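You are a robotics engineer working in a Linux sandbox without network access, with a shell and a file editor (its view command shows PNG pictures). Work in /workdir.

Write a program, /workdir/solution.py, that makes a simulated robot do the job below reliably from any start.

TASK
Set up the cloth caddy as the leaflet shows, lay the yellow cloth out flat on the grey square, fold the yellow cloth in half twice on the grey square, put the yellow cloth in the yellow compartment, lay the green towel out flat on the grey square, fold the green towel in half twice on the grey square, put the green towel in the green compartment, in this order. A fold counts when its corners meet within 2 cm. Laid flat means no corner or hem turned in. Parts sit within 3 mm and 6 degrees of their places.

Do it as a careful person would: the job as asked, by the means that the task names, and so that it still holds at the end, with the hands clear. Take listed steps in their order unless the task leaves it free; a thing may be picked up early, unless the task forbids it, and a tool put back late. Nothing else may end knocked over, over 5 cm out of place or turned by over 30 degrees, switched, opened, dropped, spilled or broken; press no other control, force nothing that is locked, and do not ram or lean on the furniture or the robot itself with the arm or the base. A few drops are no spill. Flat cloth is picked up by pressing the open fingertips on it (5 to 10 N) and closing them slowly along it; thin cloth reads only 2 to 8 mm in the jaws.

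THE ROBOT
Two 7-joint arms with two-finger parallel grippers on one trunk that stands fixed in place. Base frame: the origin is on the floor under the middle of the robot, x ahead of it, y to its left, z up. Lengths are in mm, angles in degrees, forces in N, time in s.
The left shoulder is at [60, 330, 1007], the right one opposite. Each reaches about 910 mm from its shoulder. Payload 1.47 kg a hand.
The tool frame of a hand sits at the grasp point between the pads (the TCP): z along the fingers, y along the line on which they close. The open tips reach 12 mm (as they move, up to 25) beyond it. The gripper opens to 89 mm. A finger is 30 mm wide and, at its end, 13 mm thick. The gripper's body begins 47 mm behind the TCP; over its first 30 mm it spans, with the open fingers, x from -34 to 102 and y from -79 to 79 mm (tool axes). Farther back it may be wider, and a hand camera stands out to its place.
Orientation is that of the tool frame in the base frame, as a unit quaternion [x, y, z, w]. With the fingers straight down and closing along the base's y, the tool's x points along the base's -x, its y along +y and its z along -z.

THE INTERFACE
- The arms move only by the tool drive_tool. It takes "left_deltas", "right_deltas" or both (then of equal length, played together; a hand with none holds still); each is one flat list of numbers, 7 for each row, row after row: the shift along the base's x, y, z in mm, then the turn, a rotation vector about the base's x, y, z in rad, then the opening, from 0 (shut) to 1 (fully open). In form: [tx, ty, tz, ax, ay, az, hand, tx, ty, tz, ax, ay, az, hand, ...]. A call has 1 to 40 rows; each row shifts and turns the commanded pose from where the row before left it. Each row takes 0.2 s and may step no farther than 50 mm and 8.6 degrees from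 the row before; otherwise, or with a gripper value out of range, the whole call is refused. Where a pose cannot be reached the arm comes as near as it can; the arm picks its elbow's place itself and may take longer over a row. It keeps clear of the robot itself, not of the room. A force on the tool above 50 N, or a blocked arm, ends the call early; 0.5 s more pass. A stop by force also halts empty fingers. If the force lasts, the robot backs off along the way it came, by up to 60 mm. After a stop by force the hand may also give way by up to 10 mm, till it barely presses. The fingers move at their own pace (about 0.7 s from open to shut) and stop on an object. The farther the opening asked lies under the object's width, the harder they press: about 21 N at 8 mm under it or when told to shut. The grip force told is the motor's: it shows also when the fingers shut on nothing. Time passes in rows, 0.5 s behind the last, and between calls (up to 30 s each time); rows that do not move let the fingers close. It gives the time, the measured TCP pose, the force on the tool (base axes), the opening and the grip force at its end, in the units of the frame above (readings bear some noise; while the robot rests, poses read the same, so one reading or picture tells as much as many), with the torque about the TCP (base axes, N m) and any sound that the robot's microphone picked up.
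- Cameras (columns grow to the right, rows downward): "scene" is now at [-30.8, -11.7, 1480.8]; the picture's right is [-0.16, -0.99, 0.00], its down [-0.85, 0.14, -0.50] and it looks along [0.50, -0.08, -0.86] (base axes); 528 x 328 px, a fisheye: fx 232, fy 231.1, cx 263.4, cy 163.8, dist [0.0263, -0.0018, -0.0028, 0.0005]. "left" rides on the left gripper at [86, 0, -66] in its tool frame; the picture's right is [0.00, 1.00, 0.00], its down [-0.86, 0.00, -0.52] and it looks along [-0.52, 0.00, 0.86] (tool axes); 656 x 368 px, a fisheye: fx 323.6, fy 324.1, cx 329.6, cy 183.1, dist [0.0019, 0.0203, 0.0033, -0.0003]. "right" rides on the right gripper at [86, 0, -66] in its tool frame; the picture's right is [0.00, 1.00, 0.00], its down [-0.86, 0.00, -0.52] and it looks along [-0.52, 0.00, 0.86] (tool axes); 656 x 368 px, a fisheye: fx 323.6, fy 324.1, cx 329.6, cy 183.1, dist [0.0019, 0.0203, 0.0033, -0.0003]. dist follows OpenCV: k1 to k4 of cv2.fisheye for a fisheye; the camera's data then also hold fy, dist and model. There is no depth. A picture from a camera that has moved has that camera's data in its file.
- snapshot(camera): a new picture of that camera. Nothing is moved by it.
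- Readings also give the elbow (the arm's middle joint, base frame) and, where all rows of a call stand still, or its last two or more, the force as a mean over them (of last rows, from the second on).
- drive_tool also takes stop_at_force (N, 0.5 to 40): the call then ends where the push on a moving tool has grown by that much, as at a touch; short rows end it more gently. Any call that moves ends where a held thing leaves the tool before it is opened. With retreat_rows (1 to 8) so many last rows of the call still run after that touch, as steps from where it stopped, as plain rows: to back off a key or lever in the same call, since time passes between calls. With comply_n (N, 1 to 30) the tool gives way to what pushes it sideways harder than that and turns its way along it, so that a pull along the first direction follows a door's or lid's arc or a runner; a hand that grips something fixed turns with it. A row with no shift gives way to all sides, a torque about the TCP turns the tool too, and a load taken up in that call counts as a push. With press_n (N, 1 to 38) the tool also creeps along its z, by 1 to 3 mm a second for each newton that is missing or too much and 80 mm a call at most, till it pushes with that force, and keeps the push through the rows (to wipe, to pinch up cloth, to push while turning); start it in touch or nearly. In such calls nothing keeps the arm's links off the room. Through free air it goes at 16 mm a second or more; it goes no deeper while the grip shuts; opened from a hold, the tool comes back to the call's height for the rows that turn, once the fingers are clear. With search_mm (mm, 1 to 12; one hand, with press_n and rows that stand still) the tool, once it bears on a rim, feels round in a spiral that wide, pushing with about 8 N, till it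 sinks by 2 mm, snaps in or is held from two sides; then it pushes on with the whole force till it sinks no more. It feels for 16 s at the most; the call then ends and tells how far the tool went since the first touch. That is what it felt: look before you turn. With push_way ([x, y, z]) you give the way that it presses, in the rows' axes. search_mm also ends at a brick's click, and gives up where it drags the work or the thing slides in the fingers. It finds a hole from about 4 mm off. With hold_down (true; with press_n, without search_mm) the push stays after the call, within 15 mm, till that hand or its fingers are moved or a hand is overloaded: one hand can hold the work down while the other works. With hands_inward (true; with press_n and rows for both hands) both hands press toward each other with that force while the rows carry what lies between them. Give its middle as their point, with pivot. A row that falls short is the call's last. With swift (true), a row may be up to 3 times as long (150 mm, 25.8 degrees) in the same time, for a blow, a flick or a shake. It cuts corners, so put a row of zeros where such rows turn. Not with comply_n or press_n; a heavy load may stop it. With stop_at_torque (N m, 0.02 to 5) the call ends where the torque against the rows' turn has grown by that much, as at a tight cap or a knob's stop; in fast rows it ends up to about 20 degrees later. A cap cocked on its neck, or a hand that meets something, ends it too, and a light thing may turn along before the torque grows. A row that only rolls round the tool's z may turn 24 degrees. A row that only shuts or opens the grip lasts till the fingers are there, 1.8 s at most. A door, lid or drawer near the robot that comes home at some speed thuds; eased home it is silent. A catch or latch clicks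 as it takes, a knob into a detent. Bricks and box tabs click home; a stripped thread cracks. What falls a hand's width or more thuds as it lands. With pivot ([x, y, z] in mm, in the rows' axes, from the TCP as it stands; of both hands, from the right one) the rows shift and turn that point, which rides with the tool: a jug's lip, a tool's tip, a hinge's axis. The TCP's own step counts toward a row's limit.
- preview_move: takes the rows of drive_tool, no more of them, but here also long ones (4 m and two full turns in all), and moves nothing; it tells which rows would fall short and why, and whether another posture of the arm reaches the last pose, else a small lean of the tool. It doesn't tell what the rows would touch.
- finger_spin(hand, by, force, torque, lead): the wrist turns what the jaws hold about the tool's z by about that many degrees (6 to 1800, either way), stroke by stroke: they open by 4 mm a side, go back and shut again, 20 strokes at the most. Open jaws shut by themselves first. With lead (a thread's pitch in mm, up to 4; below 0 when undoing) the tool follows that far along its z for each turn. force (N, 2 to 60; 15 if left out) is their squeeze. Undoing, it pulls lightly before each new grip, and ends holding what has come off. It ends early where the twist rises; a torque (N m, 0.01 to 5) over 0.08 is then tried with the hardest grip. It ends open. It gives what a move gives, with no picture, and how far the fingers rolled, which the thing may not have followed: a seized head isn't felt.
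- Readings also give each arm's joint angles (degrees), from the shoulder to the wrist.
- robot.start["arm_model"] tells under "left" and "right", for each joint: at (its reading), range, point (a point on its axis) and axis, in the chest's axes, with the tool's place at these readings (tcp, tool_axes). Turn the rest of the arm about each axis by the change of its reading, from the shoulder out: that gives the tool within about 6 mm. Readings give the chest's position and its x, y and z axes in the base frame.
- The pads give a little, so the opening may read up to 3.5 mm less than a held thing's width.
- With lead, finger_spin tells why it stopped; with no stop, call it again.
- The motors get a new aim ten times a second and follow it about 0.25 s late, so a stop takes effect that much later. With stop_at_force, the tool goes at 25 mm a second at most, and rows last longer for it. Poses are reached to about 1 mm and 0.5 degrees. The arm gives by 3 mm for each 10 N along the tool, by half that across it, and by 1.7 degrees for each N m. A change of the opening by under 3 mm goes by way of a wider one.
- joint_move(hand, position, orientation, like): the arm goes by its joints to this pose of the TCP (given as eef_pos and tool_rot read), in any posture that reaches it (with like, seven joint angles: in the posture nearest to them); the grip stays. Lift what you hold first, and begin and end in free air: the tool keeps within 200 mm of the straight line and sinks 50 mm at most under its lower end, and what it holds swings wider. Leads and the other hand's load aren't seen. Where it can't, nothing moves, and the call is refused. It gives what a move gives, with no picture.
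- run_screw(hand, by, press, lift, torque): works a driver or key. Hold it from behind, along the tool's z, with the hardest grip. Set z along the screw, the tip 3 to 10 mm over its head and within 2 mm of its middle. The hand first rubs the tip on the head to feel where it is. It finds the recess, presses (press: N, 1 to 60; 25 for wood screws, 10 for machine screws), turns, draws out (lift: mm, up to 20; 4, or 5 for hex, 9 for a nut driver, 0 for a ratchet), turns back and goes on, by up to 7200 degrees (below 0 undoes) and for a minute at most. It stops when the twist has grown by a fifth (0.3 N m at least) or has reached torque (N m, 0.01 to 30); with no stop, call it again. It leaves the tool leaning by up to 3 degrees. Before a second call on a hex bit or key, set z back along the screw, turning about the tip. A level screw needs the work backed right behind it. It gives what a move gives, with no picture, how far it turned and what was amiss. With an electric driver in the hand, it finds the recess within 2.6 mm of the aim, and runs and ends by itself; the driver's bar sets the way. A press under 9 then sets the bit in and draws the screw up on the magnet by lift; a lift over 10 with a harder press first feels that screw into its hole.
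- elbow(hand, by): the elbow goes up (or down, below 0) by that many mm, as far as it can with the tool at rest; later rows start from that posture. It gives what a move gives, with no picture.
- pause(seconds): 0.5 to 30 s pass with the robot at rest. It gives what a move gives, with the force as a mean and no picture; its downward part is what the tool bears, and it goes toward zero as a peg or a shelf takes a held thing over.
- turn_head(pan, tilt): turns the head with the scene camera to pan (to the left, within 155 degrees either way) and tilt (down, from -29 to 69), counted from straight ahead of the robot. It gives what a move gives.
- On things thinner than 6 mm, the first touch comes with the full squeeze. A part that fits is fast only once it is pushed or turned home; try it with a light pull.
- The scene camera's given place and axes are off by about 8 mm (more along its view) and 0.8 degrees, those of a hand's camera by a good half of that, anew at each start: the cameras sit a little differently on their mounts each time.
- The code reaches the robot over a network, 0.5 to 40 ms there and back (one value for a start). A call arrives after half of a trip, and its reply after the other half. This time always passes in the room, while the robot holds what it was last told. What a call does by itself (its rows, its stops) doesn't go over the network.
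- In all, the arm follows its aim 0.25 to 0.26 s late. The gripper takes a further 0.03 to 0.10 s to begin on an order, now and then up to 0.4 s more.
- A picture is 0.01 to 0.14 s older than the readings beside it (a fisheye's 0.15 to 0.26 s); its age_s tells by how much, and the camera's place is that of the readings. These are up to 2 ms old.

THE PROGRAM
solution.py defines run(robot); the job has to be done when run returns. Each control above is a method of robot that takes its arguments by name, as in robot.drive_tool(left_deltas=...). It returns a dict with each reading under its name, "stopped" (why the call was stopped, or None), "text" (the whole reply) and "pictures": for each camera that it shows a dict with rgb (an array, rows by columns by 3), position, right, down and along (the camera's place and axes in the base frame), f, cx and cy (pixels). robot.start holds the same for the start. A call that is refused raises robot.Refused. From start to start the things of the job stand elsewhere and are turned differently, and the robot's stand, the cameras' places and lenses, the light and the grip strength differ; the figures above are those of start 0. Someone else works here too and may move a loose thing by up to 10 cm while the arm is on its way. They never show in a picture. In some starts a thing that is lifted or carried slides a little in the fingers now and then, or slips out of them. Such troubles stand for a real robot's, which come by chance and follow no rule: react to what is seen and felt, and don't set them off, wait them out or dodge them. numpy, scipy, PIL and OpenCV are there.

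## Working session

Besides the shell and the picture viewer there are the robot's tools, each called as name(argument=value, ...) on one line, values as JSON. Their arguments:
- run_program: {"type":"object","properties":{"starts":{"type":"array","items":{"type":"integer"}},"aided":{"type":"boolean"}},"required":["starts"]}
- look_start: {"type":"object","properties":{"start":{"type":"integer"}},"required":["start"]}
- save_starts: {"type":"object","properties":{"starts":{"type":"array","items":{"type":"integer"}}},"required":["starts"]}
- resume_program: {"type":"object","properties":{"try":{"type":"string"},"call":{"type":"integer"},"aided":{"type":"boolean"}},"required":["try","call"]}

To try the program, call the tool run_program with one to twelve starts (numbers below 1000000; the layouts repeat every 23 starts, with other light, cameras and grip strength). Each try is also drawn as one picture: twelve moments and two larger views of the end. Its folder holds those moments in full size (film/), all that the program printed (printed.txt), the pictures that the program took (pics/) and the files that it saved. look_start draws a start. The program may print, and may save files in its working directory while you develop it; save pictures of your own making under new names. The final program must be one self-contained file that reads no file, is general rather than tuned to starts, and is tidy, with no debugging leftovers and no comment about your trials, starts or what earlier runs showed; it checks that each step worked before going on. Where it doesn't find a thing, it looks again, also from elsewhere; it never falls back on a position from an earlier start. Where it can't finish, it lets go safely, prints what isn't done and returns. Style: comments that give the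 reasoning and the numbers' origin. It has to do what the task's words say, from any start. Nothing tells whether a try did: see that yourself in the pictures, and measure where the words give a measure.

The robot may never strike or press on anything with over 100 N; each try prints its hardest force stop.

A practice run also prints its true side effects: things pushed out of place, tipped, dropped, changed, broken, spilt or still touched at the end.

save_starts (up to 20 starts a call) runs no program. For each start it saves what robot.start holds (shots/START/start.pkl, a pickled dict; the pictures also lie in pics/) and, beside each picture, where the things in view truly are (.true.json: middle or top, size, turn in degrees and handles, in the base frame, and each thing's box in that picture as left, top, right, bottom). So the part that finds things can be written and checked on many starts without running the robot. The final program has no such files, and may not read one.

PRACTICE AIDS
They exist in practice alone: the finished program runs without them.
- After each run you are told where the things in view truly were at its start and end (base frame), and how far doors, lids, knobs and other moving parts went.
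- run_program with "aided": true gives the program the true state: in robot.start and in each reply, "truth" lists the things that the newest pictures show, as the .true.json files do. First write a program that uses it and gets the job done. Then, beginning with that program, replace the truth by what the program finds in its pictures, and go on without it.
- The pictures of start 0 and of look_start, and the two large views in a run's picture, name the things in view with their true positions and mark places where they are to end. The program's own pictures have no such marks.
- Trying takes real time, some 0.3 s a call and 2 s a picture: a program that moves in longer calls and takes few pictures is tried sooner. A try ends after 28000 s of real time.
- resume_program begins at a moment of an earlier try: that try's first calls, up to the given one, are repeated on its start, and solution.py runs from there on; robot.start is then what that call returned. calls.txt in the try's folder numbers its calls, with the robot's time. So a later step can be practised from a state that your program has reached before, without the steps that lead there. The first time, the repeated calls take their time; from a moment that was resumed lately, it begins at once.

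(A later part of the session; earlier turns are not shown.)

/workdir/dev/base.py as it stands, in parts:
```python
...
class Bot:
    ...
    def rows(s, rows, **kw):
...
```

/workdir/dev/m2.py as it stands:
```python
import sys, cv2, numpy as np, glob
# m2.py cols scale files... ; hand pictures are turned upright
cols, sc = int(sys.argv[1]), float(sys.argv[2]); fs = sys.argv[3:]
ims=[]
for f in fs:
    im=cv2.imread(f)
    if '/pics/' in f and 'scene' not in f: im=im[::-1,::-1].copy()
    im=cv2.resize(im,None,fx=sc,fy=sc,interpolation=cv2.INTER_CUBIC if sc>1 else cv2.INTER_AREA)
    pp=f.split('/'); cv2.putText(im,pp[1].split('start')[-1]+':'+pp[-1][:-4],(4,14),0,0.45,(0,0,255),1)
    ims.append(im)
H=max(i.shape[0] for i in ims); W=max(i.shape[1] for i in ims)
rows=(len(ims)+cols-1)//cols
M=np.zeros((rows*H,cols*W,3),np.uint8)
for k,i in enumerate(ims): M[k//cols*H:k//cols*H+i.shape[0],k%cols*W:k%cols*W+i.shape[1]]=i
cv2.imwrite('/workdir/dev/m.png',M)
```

run_program(starts=[0,1,2,3,4,5,6,7,8,9,10,11], aided=true)

```text
start 0: the program ran to its end; ended at 195 s after 90 calls; force stops 0; side effects: none; picture: runs/012_start0/film.png
truly, at the start (base frame, mm): divider middle [739.0, -521.0, 770.0], turned -7.0 degrees; yellow marker peg middle [590.0, -596.0, 761.0], turned 106.0 degrees; green marker peg middle [582.0, -530.0, 761.0], turned 14.0 degrees; yellow cloth middle [539.0, 218.0, 762.0]; grey square top [605.0, -5.0, 740.0], turned -90.0 degrees; yellow compartment top [526.0, -300.0, 744.0], turned -90.0 degrees; green towel middle [786.0, 354.0, 759.0]; green compartment top [714.0, -300.0, 744.0], turned -90.0 degrees; marker holder middle [525.0, -480.0, 749.0], turned -90.0 degrees
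truly, at the end (base frame, mm): divider middle [739.0, -521.0, 770.0], turned -7.0 degrees; yellow marker peg middle [590.0, -596.0, 761.0], turned 106.0 degrees; green marker peg middle [582.0, -530.0, 761.0], turned 14.0 degrees; yellow cloth middle [512.0, 212.0, 752.0]; grey square top [605.0, -5.0, 740.0], turned -90.0 degrees; yellow compartment top [526.0, -300.0, 744.0], turned -90.0 degrees; green towel middle [786.0, 354.0, 759.0]; green compartment top [714.0, -300.0, 744.0], turned -90.0 degrees; cloth caddy middle [620.0, -313.0, 762.0], turned -90.0 degrees; leaflet middle [937.0, -44.0, 873.0], turned -87.0 degrees

start 1: the program ran to its end; ended at 196 s after 87 calls; force stops 1, the hardest at 53 N; side effects: none; picture: runs/012_start1/film.png
truly, at the start (base frame, mm): divider middle [724.0, -602.0, 770.0], turned -1.0 degrees; yellow marker peg middle [625.0, -657.0, 761.0], turned -112.0 degrees; green marker peg middle [431.0, -628.0, 761.0], turned -150.0 degrees; yellow cloth middle [537.0, 207.0, 757.0]; grey square top [605.0, -105.0, 740.0], turned -90.0 degrees; yellow compartment top [526.0, -400.0, 744.0], turned -90.0 degrees; green towel middle [773.0, 208.0, 758.0]; green compartment top [714.0, -400.0, 744.0], turned -90.0 degrees; marker holder middle [525.0, -580.0, 749.0], turned -90.0 degrees
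truly, at the end (base frame, mm): divider middle [720.0, -625.0, 770.0], turned 14.0 degrees; yellow marker peg middle [625.0, -657.0, 761.0], turned -112.0 degrees; green marker peg middle [431.0, -628.0, 761.0], turned -150.0 degrees; yellow cloth middle [490.0, -165.0, 746.0]; grey square top [605.0, -105.0, 740.0], turned -90.0 degrees; yellow compartment top [537.0, -478.0, 744.0], turned -89.0 degrees; green towel middle [557.0, 35.0, 752.0]; green compartment top [725.0, -476.0, 744.0], turned -89.0 degrees; leaflet middle [941.0, -176.0, 873.0], turned -91.0 degrees

start 2: the program ran to its end; ended at 209 s after 91 calls; force stops 0; side effects: none; picture: runs/012_start2/film.png
truly, at the start (base frame, mm): divider middle [714.0, -561.0, 770.0], turned 34.0 degrees; yellow marker peg middle [417.0, -567.0, 761.0], turned -145.0 degrees; green marker peg middle [548.0, -619.0, 751.0], turned -39.0 degrees; yellow cloth middle [536.0, 214.0, 755.0]; grey square top [605.0, -55.0, 740.0], turned -90.0 degrees; yellow compartment top [526.0, -350.0, 744.0], turned -90.0 degrees; green towel middle [789.0, 264.0, 757.0]; green compartment top [714.0, -350.0, 744.0], turned -90.0 degrees; cloth caddy middle [620.0, -363.0, 762.0], turned -90.0 degrees
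truly, at the end (base frame, mm): divider middle [714.0, -561.0, 770.0], turned 34.0 degrees; yellow marker peg middle [417.0, -567.0, 761.0], turned -145.0 degrees; green marker peg middle [548.0, -619.0, 751.0], turned -39.0 degrees; yellow cloth middle [545.0, 76.0, 748.0]; grey square top [605.0, -55.0, 740.0], turned -90.0 degrees; yellow compartment top [526.0, -350.0, 744.0], turned -90.0 degrees; green towel middle [789.0, 264.0, 757.0]; green compartment top [714.0, -350.0, 744.0], turned -90.0 degrees; cloth caddy middle [620.0, -363.0, 762.0], turned -90.0 degrees

start 3: the program ran to its end; ended at 200 s after 99 calls; force stops 0; side effects: none; picture: runs/012_start3/film.png
truly, at the start (base frame, mm): divider middle [739.0, -569.0, 770.0], turned -24.0 degrees; yellow marker peg middle [510.0, -583.0, 761.0], turned -26.0 degrees; green marker peg middle [438.0, -555.0, 761.0], turned 67.0 degrees; yellow cloth middle [514.0, 287.0, 757.0]; grey square top [605.0, -55.0, 740.0], turned -90.0 degrees; yellow compartment top [526.0, -350.0, 744.0], turned -90.0 degrees; green towel middle [769.0, 258.0, 758.0]; green compartment top [714.0, -350.0, 744.0], turned -90.0 degrees; marker holder middle [525.0, -530.0, 749.0], turned -90.0 degrees
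truly, at the end (base frame, mm): divider middle [739.0, -569.0, 770.0], turned -24.0 degrees; yellow marker peg middle [510.0, -583.0, 761.0], turned -26.0 degrees; green marker peg middle [438.0, -555.0, 761.0], turned 67.0 degrees; yellow cloth middle [595.0, -17.0, 748.0]; grey square top [605.0, -55.0, 740.0], turned -90.0 degrees; yellow compartment top [526.0, -350.0, 744.0], turned -90.0 degrees; green towel middle [535.0, 80.0, 761.0]; green compartment top [714.0, -350.0, 744.0], turned -90.0 degrees; cloth caddy middle [620.0, -363.0, 762.0], turned -90.0 degrees; leaflet middle [948.0, -74.0, 873.0], turned -93.0 degrees

start 4: the program ran to its end; ended at 217 s after 103 calls; force stops 0; side effects: none; picture: runs/012_start4/film.png
truly, at the start (base frame, mm): divider middle [729.0, -552.0, 770.0], turned -1.0 degrees; yellow marker peg middle [555.0, -589.0, 761.0], turned -112.0 degrees; green marker peg middle [453.0, -551.0, 761.0], turned 149.0 degrees; yellow cloth middle [547.0, 284.0, 758.0]; grey square top [605.0, -55.0, 740.0], turned -90.0 degrees; yellow compartment top [526.0, -350.0, 744.0], turned -90.0 degrees; green towel middle [781.0, 273.0, 759.0]; green compartment top [714.0, -350.0, 744.0], turned -90.0 degrees; marker holder middle [525.0, -530.0, 749.0], turned -90.0 degrees
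truly, at the end (base frame, mm): divider middle [729.0, -552.0, 770.0], turned -1.0 degrees; yellow marker peg middle [555.0, -589.0, 761.0], turned -112.0 degrees; green marker peg middle [453.0, -551.0, 761.0], turned 149.0 degrees; yellow cloth middle [555.0, 90.0, 750.0]; grey square top [605.0, -55.0, 740.0], turned -90.0 degrees; yellow compartment top [526.0, -350.0, 744.0], turned -90.0 degrees; green towel middle [781.0, 273.0, 759.0]; green compartment top [714.0, -350.0, 744.0], turned -90.0 degrees; cloth caddy middle [620.0, -363.0, 762.0], turned -90.0 degrees; leaflet middle [949.0, -34.0, 873.0], turned -91.0 degrees

start 5: the program ran to its end; ended at 226 s after 112 calls; force stops 0; side effects: cc duster on the floor; picture: runs/012_start5/film.png
truly, at the start (base frame, mm): divider middle [776.0, -426.0, 770.0], turned -3.0 degrees; yellow marker peg middle [614.0, -488.0, 751.0], turned -170.0 degrees; green marker peg middle [729.0, -565.0, 761.0], turned 67.0 degrees; yellow cloth middle [552.0, 352.0, 759.0]; grey square top [605.0, 45.0, 740.0], turned -90.0 degrees; yellow compartment top [526.0, -250.0, 744.0], turned -90.0 degrees; green towel middle [785.0, 368.0, 760.0]; green compartment top [714.0, -250.0, 744.0], turned -90.0 degrees; marker holder middle [575.0, -426.0, 749.0], turned -75.0 degrees
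truly, at the end (base frame, mm): divider middle [776.0, -426.0, 770.0], turned -3.0 degrees; yellow marker peg middle [614.0, -488.0, 751.0], turned -170.0 degrees; green marker peg middle [729.0, -565.0, 761.0], turned 67.0 degrees; yellow cloth middle [322.0, -48.0, 12.0]; grey square top [605.0, 45.0, 740.0], turned -90.0 degrees; yellow compartment top [526.0, -250.0, 744.0], turned -90.0 degrees; green towel middle [579.0, 69.0, 750.0]; green compartment top [714.0, -250.0, 744.0], turned -90.0 degrees; cloth caddy middle [620.0, -263.0, 762.0], turned -90.0 degrees; leaflet middle [930.0, -32.0, 873.0], turned -88.0 degrees

start 6: the program ran to its end; ended at 231 s after 111 calls; force stops 0; side effects: none; picture: runs/012_start6/film.png
truly, at the start (base frame, mm): divider middle [684.0, -604.0, 770.0], turned 28.0 degrees; yellow marker peg middle [536.0, -552.0, 751.0], turned 172.0 degrees; green marker peg middle [498.0, -684.0, 761.0], turned 165.0 degrees; yellow cloth middle [538.0, 152.0, 756.0]; grey square top [605.0, -105.0, 740.0], turned -90.0 degrees; yellow compartment top [526.0, -400.0, 744.0], turned -90.0 degrees; green towel middle [792.0, 206.0, 758.0]; green compartment top [714.0, -400.0, 744.0], turned -90.0 degrees; marker holder middle [502.0, -590.0, 749.0], turned -103.0 degrees
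truly, at the end (base frame, mm): divider middle [684.0, -604.0, 770.0], turned 28.0 degrees; yellow marker peg middle [536.0, -552.0, 751.0], turned 172.0 degrees; green marker peg middle [498.0, -684.0, 761.0], turned 165.0 degrees; yellow cloth middle [553.0, -171.0, 752.0]; grey square top [605.0, -105.0, 740.0], turned -90.0 degrees; yellow compartment top [526.0, -400.0, 744.0], turned -90.0 degrees; green towel middle [792.0, 206.0, 758.0]; green compartment top [714.0, -400.0, 744.0], turned -90.0 degrees; cloth caddy middle [620.0, -413.0, 762.0], turned -90.0 degrees

start 7: the program ran to its end; ended at 194 s after 94 calls; force stops 0; side effects: none; picture: runs/012_start7/film.png
truly, at the start (base frame, mm): divider middle [679.0, -523.0, 770.0], turned -1.0 degrees; yellow marker peg middle [655.0, -598.0, 761.0], turned -159.0 degrees; green marker peg middle [485.0, -611.0, 751.0], turned 4.0 degrees; yellow cloth middle [553.0, 172.0, 758.0]; grey square top [605.0, -55.0, 740.0], turned -90.0 degrees; yellow compartment top [526.0, -350.0, 744.0], turned -90.0 degrees; green towel middle [770.0, 283.0, 758.0]; green compartment top [714.0, -350.0, 744.0], turned -90.0 degrees; cloth caddy middle [620.0, -363.0, 762.0], turned -90.0 degrees; marker holder middle [480.0, -546.0, 749.0], turned -86.0 degrees
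truly, at the end (base frame, mm): divider middle [679.0, -523.0, 770.0], turned -1.0 degrees; yellow marker peg middle [655.0, -598.0, 761.0], turned -159.0 degrees; green marker peg middle [485.0, -611.0, 751.0], turned 4.0 degrees; yellow cloth middle [632.0, -149.0, 748.0]; grey square top [605.0, -55.0, 740.0], turned -90.0 degrees; yellow compartment top [526.0, -350.0, 744.0], turned -90.0 degrees; green towel middle [608.0, -73.0, 750.0]; green compartment top [714.0, -350.0, 744.0], turned -90.0 degrees; cloth caddy middle [620.0, -363.0, 762.0], turned -90.0 degrees; leaflet middle [950.0, -119.0, 873.0], turned -93.0 degrees

start 8: the program ran to its end; ended at 207 s after 102 calls; force stops 0; side effects: none; picture: runs/012_start8/film.png
truly, at the start (base frame, mm): divider middle [676.0, -542.0, 770.0], turned -35.0 degrees; yellow marker peg middle [492.0, -607.0, 761.0], turned 112.0 degrees; green marker peg middle [433.0, -541.0, 761.0], turned -164.0 degrees; yellow cloth middle [534.0, 263.0, 756.0]; grey square top [605.0, -55.0, 740.0], turned -90.0 degrees; yellow compartment top [526.0, -350.0, 744.0], turned -90.0 degrees; green towel middle [775.0, 284.0, 759.0]; green compartment top [714.0, -350.0, 744.0], turned -90.0 degrees; cloth caddy middle [620.0, -363.0, 762.0], turned -90.0 degrees
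truly, at the end (base frame, mm): divider middle [676.0, -542.0, 770.0], turned -35.0 degrees; yellow marker peg middle [492.0, -607.0, 761.0], turned 112.0 degrees; green marker peg middle [433.0, -541.0, 761.0], turned -164.0 degrees; yellow cloth middle [558.0, 55.0, 749.0]; grey square top [605.0, -55.0, 740.0], turned -90.0 degrees; yellow compartment top [526.0, -350.0, 744.0], turned -90.0 degrees; green towel middle [775.0, 284.0, 759.0]; green compartment top [714.0, -350.0, 744.0], turned -90.0 degrees; cloth caddy middle [620.0, -363.0, 762.0], turned -90.0 degrees; leaflet middle [935.0, -159.0, 873.0], turned -91.0 degrees

start 9: the program ran to its end; ended at 207 s after 91 calls; force stops 0; side effects: none; picture: runs/012_start9/film.png
truly, at the start (base frame, mm): divider middle [689.0, -580.0, 770.0], turned -16.0 degrees; yellow marker peg middle [627.0, -502.0, 761.0], turned 3.0 degrees; green marker peg middle [596.0, -656.0, 761.0], turned 7.0 degrees; yellow cloth middle [510.0, 189.0, 757.0]; grey square top [605.0, -55.0, 740.0], turned -90.0 degrees; yellow compartment top [526.0, -350.0, 744.0], turned -90.0 degrees; green towel middle [804.0, 281.0, 759.0]; green compartment top [714.0, -350.0, 744.0], turned -90.0 degrees; cloth caddy middle [620.0, -363.0, 762.0], turned -90.0 degrees
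truly, at the end (base frame, mm): divider middle [689.0, -580.0, 770.0], turned -16.0 degrees; yellow marker peg middle [627.0, -502.0, 761.0], turned 3.0 degrees; green marker peg middle [596.0, -656.0, 761.0], turned 7.0 degrees; yellow cloth middle [549.0, 212.0, 748.0]; grey square top [605.0, -55.0, 740.0], turned -90.0 degrees; yellow compartment top [526.0, -350.0, 744.0], turned -90.0 degrees; green towel middle [572.0, 138.0, 757.0]; green compartment top [714.0, -350.0, 744.0], turned -90.0 degrees; cloth caddy middle [620.0, -363.0, 762.0], turned -90.0 degrees; leaflet middle [929.0, -129.0, 873.0], turned -88.0 degrees

start 10: the program ran to its end; ended at 200 s after 93 calls; force stops 0; side effects: none; picture: runs/012_start10/film.png
truly, at the start (base frame, mm): divider middle [727.0, -517.0, 770.0], turned 10.0 degrees; yellow marker peg middle [438.0, -609.0, 761.0], turned 63.0 degrees; green marker peg middle [572.0, -627.0, 761.0], turned 49.0 degrees; yellow cloth middle [558.0, 264.0, 755.0]; grey square top [605.0, -55.0, 740.0], turned -90.0 degrees; yellow compartment top [526.0, -350.0, 744.0], turned -90.0 degrees; green towel middle [789.0, 248.0, 757.0]; green compartment top [714.0, -350.0, 744.0], turned -90.0 degrees; marker holder middle [525.0, -530.0, 749.0], turned -90.0 degrees
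truly, at the end (base frame, mm): divider middle [727.0, -517.0, 770.0], turned 10.0 degrees; yellow marker peg middle [438.0, -609.0, 761.0], turned 63.0 degrees; green marker peg middle [572.0, -627.0, 761.0], turned 49.0 degrees; yellow cloth middle [544.0, 125.0, 756.0]; grey square top [605.0, -55.0, 740.0], turned -90.0 degrees; yellow compartment top [526.0, -350.0, 744.0], turned -90.0 degrees; green towel middle [789.0, 248.0, 757.0]; green compartment top [714.0, -350.0, 744.0], turned -90.0 degrees; cloth caddy middle [620.0, -363.0, 762.0], turned -90.0 degrees; leaflet middle [948.0, -58.0, 873.0], turned -89.0 degrees

start 11: the program ran to its end; ended at 227 s after 99 calls; force stops 0; side effects: none; picture: runs/012_start11/film.png
truly, at the start (base frame, mm): divider middle [693.0, -579.0, 770.0], turned 14.0 degrees; yellow marker peg middle [484.0, -670.0, 761.0], turned -122.0 degrees; green marker peg middle [580.0, -684.0, 761.0], turned -147.0 degrees; yellow cloth middle [537.0, 225.0, 757.0]; grey square top [605.0, -105.0, 740.0], turned -90.0 degrees; yellow compartment top [526.0, -400.0, 744.0], turned -90.0 degrees; green towel middle [754.0, 216.0, 758.0]; green compartment top [714.0, -400.0, 744.0], turned -90.0 degrees; cloth caddy middle [620.0, -413.0, 762.0], turned -90.0 degrees; marker holder middle [525.0, -580.0, 749.0], turned -90.0 degrees; slotted rest middle [693.0, -579.0, 748.0], turned 14.0 degrees; leaflet middle [937.0, -185.0, 873.0], turned -86.0 degrees
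truly, at the end (base frame, mm): divider middle [693.0, -579.0, 770.0], turned 14.0 degrees; yellow marker peg middle [484.0, -670.0, 761.0], turned -122.0 degrees; green marker peg middle [580.0, -684.0, 761.0], turned -147.0 degrees; yellow cloth middle [570.0, 119.0, 748.0]; grey square top [605.0, -105.0, 740.0], turned -90.0 degrees; yellow compartment top [526.0, -400.0, 744.0], turned -90.0 degrees; green towel middle [605.0, -86.0, 744.0]; green compartment top [714.0, -400.0, 744.0], turned -90.0 degrees; cloth caddy middle [620.0, -413.0, 762.0], turned -90.0 degrees; leaflet middle [937.0, -185.0, 873.0], turned -86.0 degrees
```

```bash
cd /workdir; cat > dev/m3.py <<'E'
import sys, cv2, numpy as np, glob
# m3.py run scale starts... : one row per start of its top*.png
run, sc = sys.argv[1], float(sys.argv[2]); rows=[]
for k in sys.argv[3:]:
    ims=[]
    for f in sorted(glob.glob(f'/workdir/runs/{run}_start{k}/top*.png')):
        im=cv2.imread(f); c=im.shape[0]//2; im=im[c-215:c+215,c-215:c+215].copy()
        cv2.putText(im,k+':'+f.split('/')[-1][3:-4],(4,24),0,0.8,(0,0,255),2); ims.append(cv2.resize(im,None,fx=sc,fy=sc,interpolation=cv2.INTER_AREA))
    n=int(1950//ims[0].shape[1])
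    for i in range(0,len(ims),n): rows.append(np.hstack(ims[i:i+n]))
W=max(r.shape[1] for r in rows)
cv2.imwrite('/workdir/dev/m.png',np.vstack([np.pad(r,((0,0),(0,W-r.shape[1]),(0,0))) for r in rows]))
E
python3 dev/m3.py 012 0.5 0 2 4 6 8 10; for k in 0 2 4; do echo == $k; cut -c1-125 runs/012_start$k/log.txt | sed 's/sides.*fill/fill/' | grep -v refine; done
```

```text
== 0
yellow {'lay': 'T', 'fold': 'mid'}
look 1  call 3 t 6.5 area 21795 centre [547.7, 214.7] fill 1.02 seam 4052
  pinch left [638.2, 221.2, 766.5] [202.3, 0.0, -0.0] open 4.7 2.0 dt 7.2
look 2  call 16 t 33.9 area 40490 centre [577.9, 80.4] fill 1.6 seam 2056
  pinch left [567.8, 253.6, 766.3] [273.9, 0.0, -0.0] open 2.1 2.1 dt 2.3
look 3  call 28 t 60.5 area 40714 centre [523.5, 110.3] fill 1.18 seam 529
  pinch left [538.9, 252.1, 766.4] [255.4, 0.0, -0.0] open 1.9 1.9 dt 3.0
look 4  call 41 t 86.8 area 39420 centre [551.4, 102.2] fill 1.57 seam 293
  pinch left [572.8, -28.2, 766.3] [100.7, 0.0, -0.0] open 2.0 2.0 dt 3.1
SHORT left [545.0, -145.0, 1125.0] [270.0, 12.0, -32.9] [542.3, -146.5, 1118.9] 0.37 [42.6, 17.2, -2.8, 83.0, 22.5, 50.7, 120
look 5  call 54 t 116.3 area 43678 centre [569.6, 134.0] fill 1.37 seam 123
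  pinch left [576.8, -16.6, 767.0] [91.6, 0.0, -0.0] open 4.8 2.3 dt 7.2
SHORT left [545.0, -145.0, 1125.0] [90.0, 12.0, -32.9] [544.0, -143.8, 1118.4] 0.26 [35.2, 17.1, 5.7, 83.2, 19.3, 50.3, -58.3
look 6  call 66 t 148.1 area 30704 centre [532.6, 200.3] fill 1.39 seam 2774
  pinch left [592.6, 186.0, 767.4] [139.7, 0.0, -0.0] open 0.0 0.0 dt 2.8
look 7  call 77 t 165.1 area 28194 centre [543.6, 199.6] fill 1.3 seam 2374
  pinch left [503.6, 105.8, 767.1] [39.6, 0.0, -0.0] open 6.8 3.0 dt 7.4
look 8 last call 90 t 195.0 area 15696 centre [516.4, 182.0] fill 0.78 seam 1639
== 2
yellow {'lay': 'F', 'fold': 'mid'}
look 1  call 3 t 6.7 area 31832 centre [542.9, 219.2] fill 0.94 seam 5371
  pinch left [629.9, 267.5, 766.4] [237.0, 0.0, -0.0] open 2.0 2.0 dt 2.7
look 2  call 16 t 30.4 area 37534 centre [561.1, 36.7] fill 1.06 seam 3103
  pinch left [476.8, -8.2, 767.1] [14.4, 0.0, -0.0] open 11.5 4.1 dt 3.0
look 3  call 29 t 61.3 area 21056 centre [546.7, 122.2] fill 2.08 seam 840
  pinch left [517.5, 216.6, 768.3] [331.9, 0.0, -0.0] open 4.5 2.4 dt 7.2
look 4  call 42 t 94.3 area 32417 centre [538.8, 49.1] fill 1.51 seam 2978
  pinch left [478.8, -78.5, 766.3] [45.0, 0.0, -0.0] open 2.2 2.2 dt 2.9
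SHORT left [545.0, -195.0, 1125.0] [270.0, 12.0, -32.9] [543.1, -196.5, 1119.4] 0.37 [40.6, 25.3, 4.0, 71.5, 16.6, 52.6, 127.
SHORT right [501.8, 45.0, 1040.6] [180.0, 29.0, -0.0] [507.8, 46.2, 1041.1] 0.6 [38.3, 5.5, 8.4, 106.4, -28.5, 50.4, 61.7]
look 5  call 55 t 124.6 area 25397 centre [547.7, 36.7] fill 1.03 seam 336
  pinch left [532.2, 200.8, 766.8] [276.1, 0.0, -0.0] open 3.0 3.0 dt 2.7
SHORT right [501.8, 45.0, 1040.6] [180.0, 29.0, -0.0] [498.0, 45.2, 1047.0] 0.21 [36.9, 4.2, 10.6, 106.7, -27.7, 52.0, 61.3]
look 6  call 67 t 153.1 area 23769 centre [576.1, 134.6] fill 4.96 seam 4910
  pinch left [616.1, 17.3, 766.1] [108.1, 0.0, -0.0] open 6.1 4.0 dt 7.5
look 7  call 79 t 182.0 area 34993 centre [555.5, 126.3] fill 1.17 seam 2723
  pinch left [636.8, 2.7, 766.0] [122.7, 0.0, -0.0] open 7.9 3.5 dt 2.5
SHORT left [545.0, -195.0, 1125.0] [270.0, 12.0, -32.9] [545.6, -198.7, 1118.0] 0.1 [20.5, 29.0, 33.3, 71.3, -2.4, 51.2, 136.
SHORT right [561.8, -55.0, 1040.6] [180.0, 29.0, -0.0] [567.8, -55.3, 1041.0] 0.26 [32.6, 1.9, 0.3, 111.8, -22.6, 43.7, 46.0]
look 8 last call 91 t 208.8 area 23378 centre [550.5, 71.3] fill 2.34 seam 1367
== 4
yellow {'lay': 'T', 'fold': 'end'}
look 1  call 3 t 6.5 area 30058 centre [563.8, 287.5] fill 0.99 seam 4382
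  pinch left [641.0, 345.6, 766.3] [246.9, 0.0, 0.0] open 1.9 1.9 dt 3.5
look 2  call 16 t 32.8 area 43964 centre [507.4, 120.8] fill 1.18 seam 2450
  pinch left [515.6, -5.8, 766.0] [76.8, 0.0, -0.0] open 0.0 0.0 dt 2.7
look 3  call 27 t 51.9 area 49850 centre [510.5, 116.1] fill 1.17 seam 2459
  pair 5.59
  pinch left [534.0, 221.9, 769.0] [250.0, 0.0, -0.0] open 2.8 2.8 dt 3.3
  pinch right [620.6, 44.8, 767.0] [150.8, 0.0, 0.0] open 6.4 2.8 dt 7.1
  way 1 turn -24.97 stretched 197.92 215.0 2.8 2.8
look 4  call 46 t 89.0 area 44579 centre [647.2, -29.8] fill 1.11 seam 1095
  pair 2.96
  pinch left [583.9, 43.4, 766.9] [316.7, 0.0, -0.0] open 2.4 2.4 dt 2.9
  pinch right [593.4, -133.2, 766.5] [53.3, 0.0, 0.0] open 6.4 0.8 dt 7.1
SHORT left [545.0, -195.0, 1125.0] [180.0, 12.0, -32.9] [542.1, -194.3, 1118.4] 0.5 [10.6, 31.9, 48.4, 72.7, -13.7, 51.9, 52.
look 5  call 64 t 129.8 area 15444 centre [519.6, 108.9] fill 1.12 seam 704
  pinch left [485.4, 80.4, 769.9] [314.2, 0.0, -0.0] open 7.3 1.7 dt 7.1
look 6  call 77 t 161.2 area 32805 centre [564.8, 123.4] fill 1.12 seam 1219
  pinch left [662.3, 93.3, 766.9] [168.2, 0.0, -0.0] open 4.0 3.2 dt 3.1
look 7  call 90 t 186.9 area 28437 centre [534.4, 73.1] fill 1.12 seam 1612
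  pinch left [484.0, -23.5, 767.4] [24.7, 0.0, -0.0] open 1.8 1.8 dt 2.5
look 8 last call 103 t 217.0 area 22537 centre [553.5, 82.8] fill 1.09 seam 605
```

View /workdir/dev/m.png

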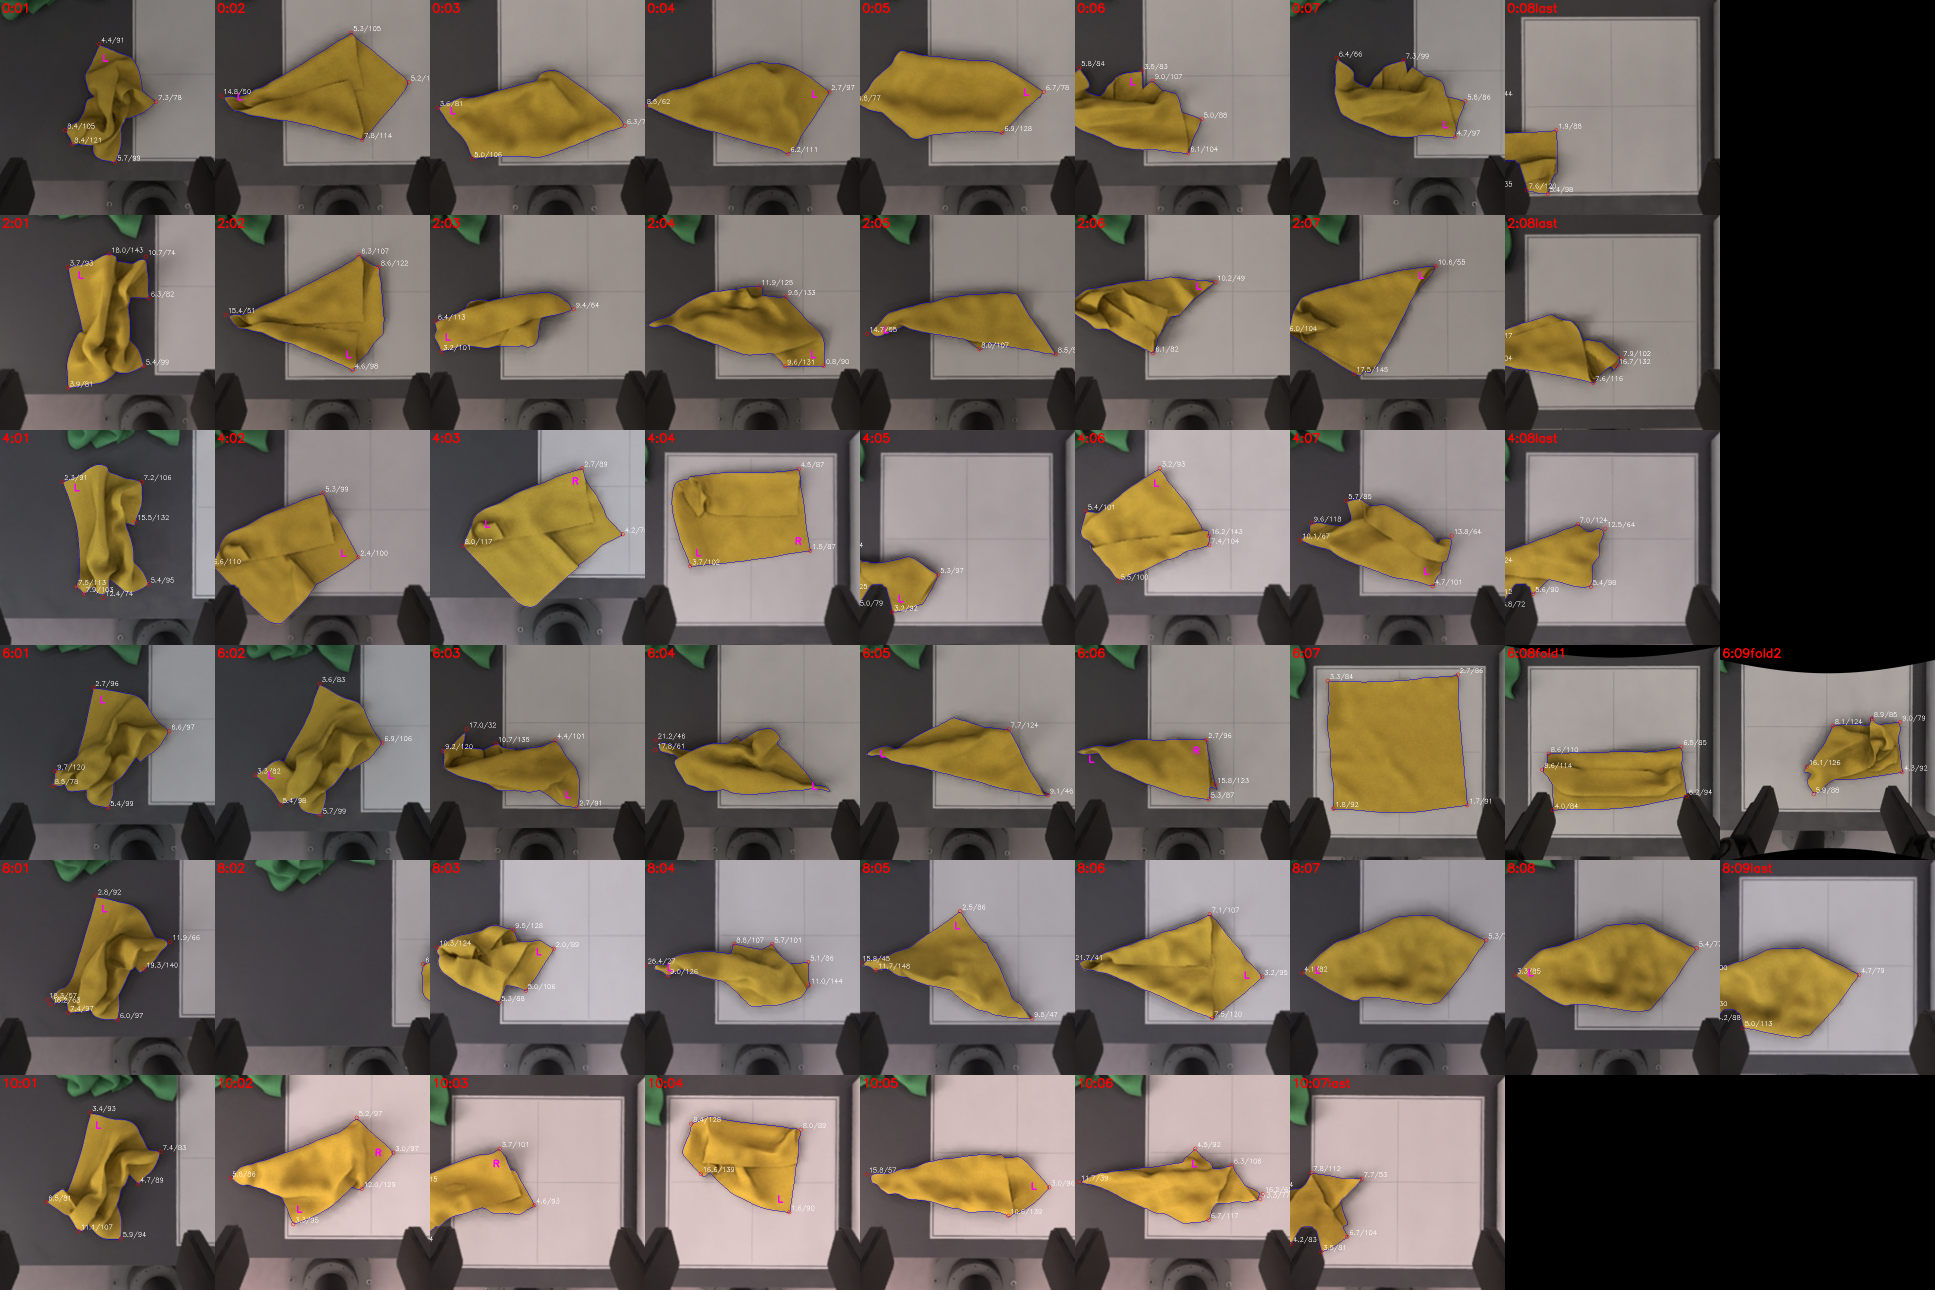

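```bash
cd /workdir; python3 dev/m3.py 012 0.5 1 3 5 7 9 11; for k in 6 7 11; do echo == $k; cut -c1-135 runs/012_start$k/log.txt | grep -v SHORT | tail -16; done; grep -h -E "STOP|missed" runs/012_start*/log.txt
```

```text
== 6
look 5  call 52 t 117.4 area 27050 centre [539.2, -5.1] sides [366.3, 0.8, 369.5, 9.5] fill 15.15 seam 1795
  pinch left [541.4, 157.7, 764.8] [269.3, 0.0, -0.0] open 2.6 2.6 dt 2.5
look 6  call 64 t 140.6 area 20307 centre [521.9, 35.2] sides [254.7, 117.7, 276.5, 4.5] fill 1.3 seam 370
  pair 5.5
  pinch left [531.7, 175.2, 767.2] [229.7, 0.0, -0.0] open 1.9 1.9 dt 2.5
  refine [-1.6, 21.6]
  pinch right [548.0, -11.3, 769.8] [138.4, 0.0, 0.0] open 4.7 2.6 dt 7.7
  way 1 turn -4.68 stretched 189.38 213.6 1.9 2.6
look 7  call 83 t 172.9 area 69410 centre [619.6, -102.5] sides [257.0, 261.2, 267.6, 254.3] fill 1.03 seam 0
  refine [-6.0, -3.0]
  pinch left [715.3, 14.0, 768.2] [224.9, 9.8, -4.6] open 2.2 2.2 dt 11.7
  refine [-0.3, 1.5]
  pinch right [736.2, -201.1, 766.4] [141.3, 0.0, 0.0] open 4.2 4.2 dt 7.2
look 8 fold1 call 100 t 212.6 area 29742 centre [552.5, -109.6] sides [266.3, 97.3, 264.8, 110.7] fill 1.08 seam 1921
  pinch right [549.3, -1.8, 768.1] [274.3, 0.0, 0.0] open 12.4 11.9 dt 3.0
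look 9 fold2 call 111 t 231.3 area 18688 centre [549.4, -166.7] sides [210.0, 97.6, 182.8, 47.6] fill 1.35 seam 2805
== 7
  way 1 turn 58.7 stretched 167.32 176.9 6.0 5.1
look 4  call 54 t 115.2 area 57165 centre [608.2, -62.2] sides [223.7, 271.3, 214.9, 262.1] fill 0.98 seam 1024
  pair 3.88
  refine [-4.0, -4.0]
  pinch left [503.1, 17.9, 768.6] [310.5, 0.0, -0.0] open 5.9 4.7 dt 7.1
  refine [-4.8, 7.0]
  pinch right [502.8, -131.9, 771.2] [46.0, 0.0, 0.0] open 8.0 7.3 dt 7.3
  way -1 turn -0.03 stretched 153.25 163.3 4.7 6.7
look 5  call 74 t 154.3 area 56878 centre [604.4, -57.2] sides [237.5, 258.2, 196.5, 266.3] fill 1.0 seam 359
  pair 3.33
  refine [-5.5, -1.7]
  pinch left [691.1, 34.0, 768.1] [230.0, 1.2, -0.6] open 5.9 5.9 dt 7.1
  refine [4.0, 14.7]
  pinch right [710.5, -132.8, 771.2] [130.8, 0.0, 0.0] open 7.1 6.8 dt 7.3
  way 1 turn -2.53 stretched 169.49 177.0 6.1 6.0
look 6 last call 94 t 193.8 area 61739 centre [610.1, -62.8] sides [254.2, 243.6, 235.1, 264.2] fill 1.0 seam 670
== 11
  pinch left [582.9, -47.2, 769.2] [146.1, 0.0, -0.0] open 6.2 6.0 dt 7.3
look 5  call 59 t 146.5 area 39304 centre [548.4, 6.5] sides [232.9, 58.3, 377.5, 182.5] fill 1.37 seam 584
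  pair 7.0
  refine [5.6, -6.6]
  pinch left [510.9, 10.3, 777.4] [-16.9, 0.0, -0.0] open 9.6 7.1 dt 2.8
  refine [-5.5, 16.7]
  pinch right [494.6, -115.9, 767.8] [59.3, 0.0, 0.0] open 6.3 6.0 dt 7.6
  way -1 turn -3.28 stretched 127.39 158.0 6.5 6.0
look 6  call 79 t 187.5 area 26068 centre [552.9, -62.2] sides [92.4, 262.4, 178.8, 159.3] fill 1.07 seam 171
  pair 6.17
  refine [-3.6, 0.7]
  pinch left [628.8, -29.8, 770.7] [181.1, 0.0, -0.0] open 7.2 6.9 dt 7.4
  refine [0.0, 0.0]
  pinch right [481.0, -182.4, 767.3] [66.1, 0.0, 0.0] open 5.6 5.6 dt 6.7
  way 1 turn 47.49 stretched 215.22 236.2 4.4 5.7
look 7 last call 99 t 227.3 area 73194 centre [606.0, -84.0] sides [254.1, 272.1, 277.9, 271.9] fill 1.01 seam 44
STOP stopped in row 5 (left hand): the held thing left the tool; the commanded pose is now the measured one
STOP stopped in row 14 (right hand): the force on the tool passed its limit at 53 N (the readings are from after the stop); the commanded pose is now the measured one
STOP stopped in row 8 (left hand): the held thing left the tool; the commanded pose is now the measured one
```

View /workdir/dev/m.png

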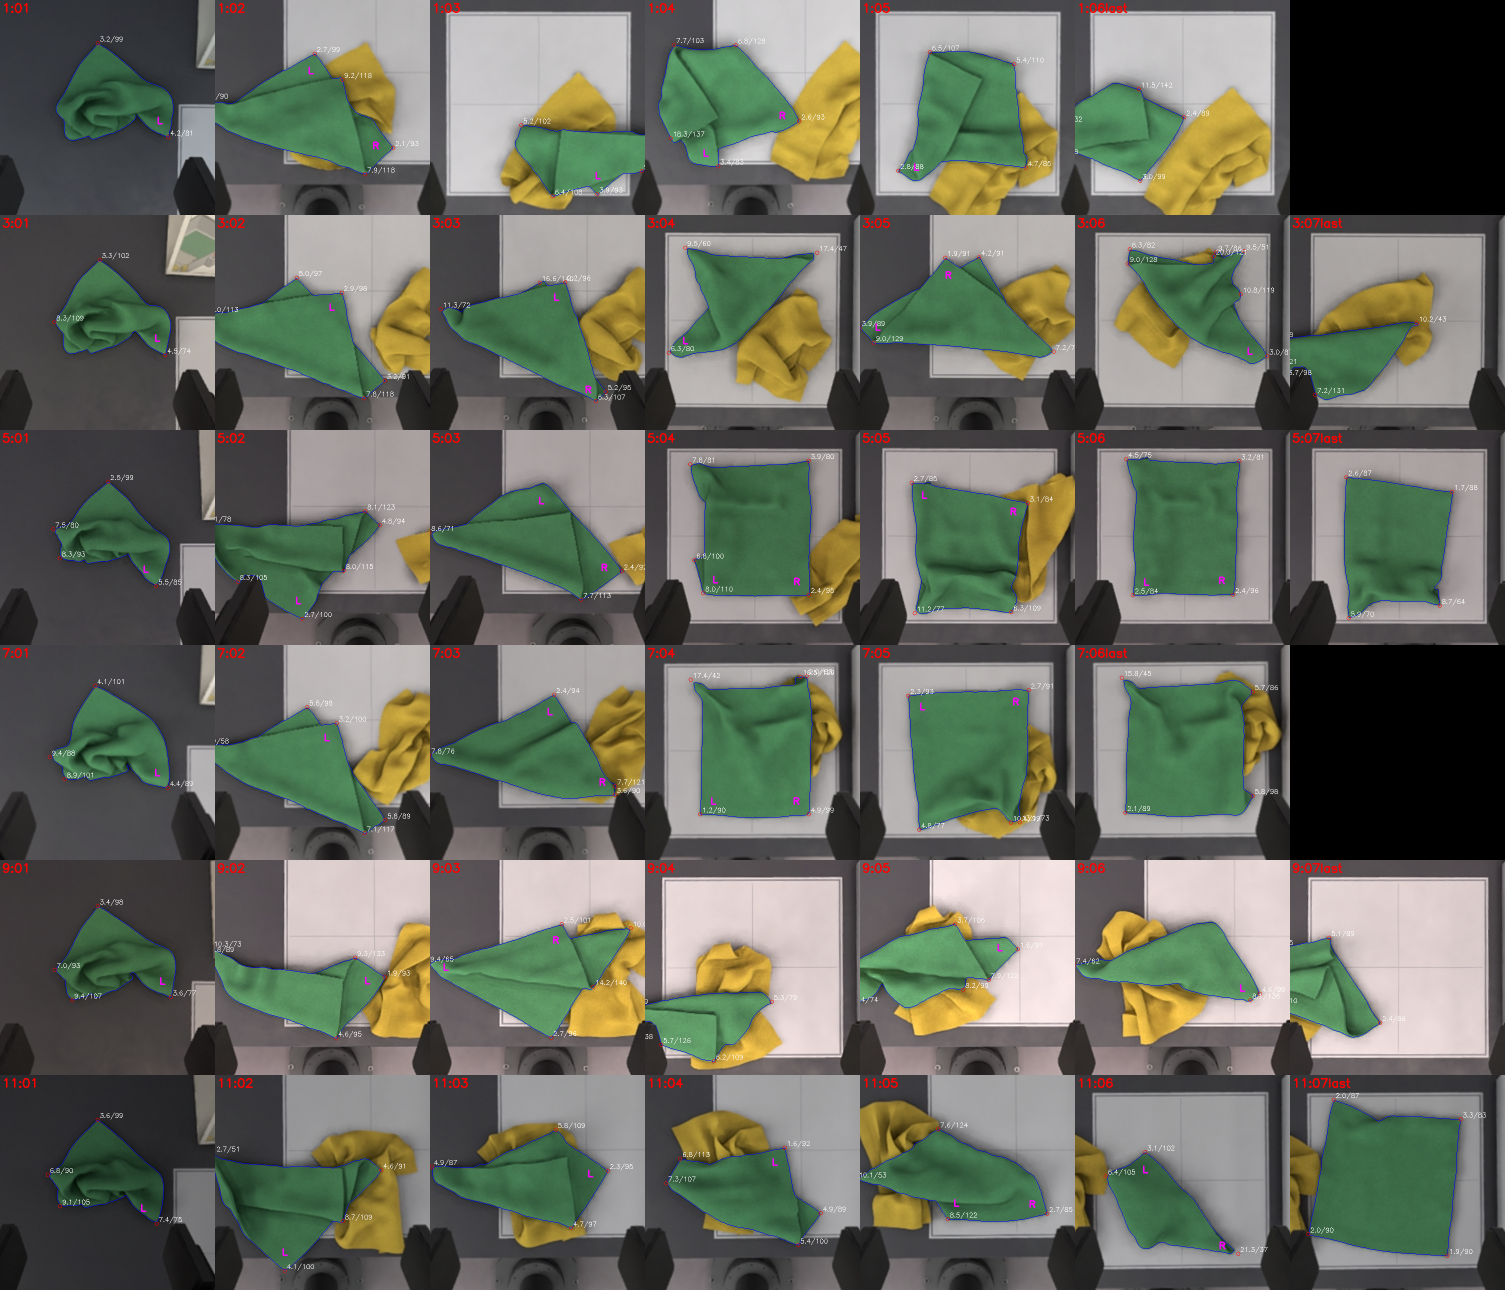

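```bash
cd /workdir; grep -h pinch runs/012_start{0,2,4,6,8,10}/log.txt | awk '{print $(NF-3),$(NF-2),$NF}' | tr '\n' ';'; echo; grep -h pinch runs/012_start{1,3,5,7,9,11}/log.txt | awk '{print $(NF-3),$(NF-2),$NF}' | tr '\n' ';'; ls runs/012_start6/pics/*.png | tail -9; python3 dev/m2.py 3 1.2 runs/012_start6/top0[789]*.png $(ls runs/012_start6/pics/*scene.png | tail -3)
```

```text
4.7 2.0 7.2;2.1 2.1 2.3;1.9 1.9 3.0;2.0 2.0 3.1;4.8 2.3 7.2;0.0 0.0 2.8;6.8 3.0 7.4;2.0 2.0 2.7;11.5 4.1 3.0;4.5 2.4 7.2;2.2 2.2 2.9;3.0 3.0 2.7;6.1 4.0 7.5;7.9 3.5 2.5;1.9 1.9 3.5;0.0 0.0 2.7;2.8 2.8 3.3;6.4 2.8 7.1;2.4 2.4 2.9;6.4 0.8 7.1;7.3 1.7 7.1;4.0 3.2 3.1;1.8 1.8 2.5;0.0 0.0 2.8;3.1 3.1 7.3;4.6 2.9 6.7;4.6 3.7 11.3;2.6 2.6 2.5;1.9 1.9 2.5;4.7 2.6 7.7;2.2 2.2 11.7;4.2 4.2 7.2;12.4 11.9 3.0;1.8 1.8 2.7;4.6 4.6 3.1;2.8 2.8 6.3;4.6 3.8 6.9;2.8 2.8 7.1;2.0 2.0 2.9;0.0 0.0 3.2;0.1 0.1 2.9;1.7 1.7 3.0;3.5 3.5 7.3;0.0 0.0 3.3;4.7 4.4 2.9;5.3 4.7 7.7;3.5 2.5 7.3;2.4 2.4 7.5;4.4 3.1 7.3;
7.2 6.8 7.3;4.3 4.2 7.5;6.4 6.4 7.1;6.4 6.1 6.9;10.6 10.4 2.4;4.1 4.1 3.3;12.6 11.1 4.3;8.9 7.9 2.9;6.0 4.5 7.4;8.0 8.0 3.0;12.5 11.6 2.8;7.1 6.9 6.9;3.4 3.4 3.5;8.1 7.9 3.0;8.6 7.8 3.2;6.5 5.1 2.6;4.2 4.2 3.0;7.4 7.4 2.7;4.4 4.4 3.0;8.5 8.0 7.3;7.5 7.1 2.5;8.5 8.5 3.1;5.3 5.3 2.6;10.2 8.7 2.8;6.8 6.3 7.1;6.0 6.0 7.1;4.6 4.5 3.1;7.6 7.6 7.5;7.5 6.4 2.3;5.9 4.7 7.1;8.0 7.3 7.3;5.9 5.9 7.1;7.1 6.8 7.3;13.6 13.3 3.0;7.3 6.7 7.1;5.9 5.3 3.1;4.2 0.2 7.5;12.9 9.5 2.2;6.7 6.7 7.1;7.9 7.9 7.9;6.7 6.2 6.9;3.8 3.8 3.2;4.1 4.1 2.9;6.2 6.0 7.3;9.6 7.1 2.8;6.3 6.0 7.6;7.2 6.9 7.4;5.6 5.6 6.7;runs/012_start6/pics/091_right.png
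runs/012_start6/pics/100_scene.png
runs/012_start6/pics/105_right.png
runs/012_start6/pics/108_left.png
runs/012_start6/pics/114_right.png
runs/012_start6/pics/121_scene.png
runs/012_start6/pics/125_right.png
runs/012_start6/pics/133_scene.png
runs/012_start6/pics/137_right.png
```

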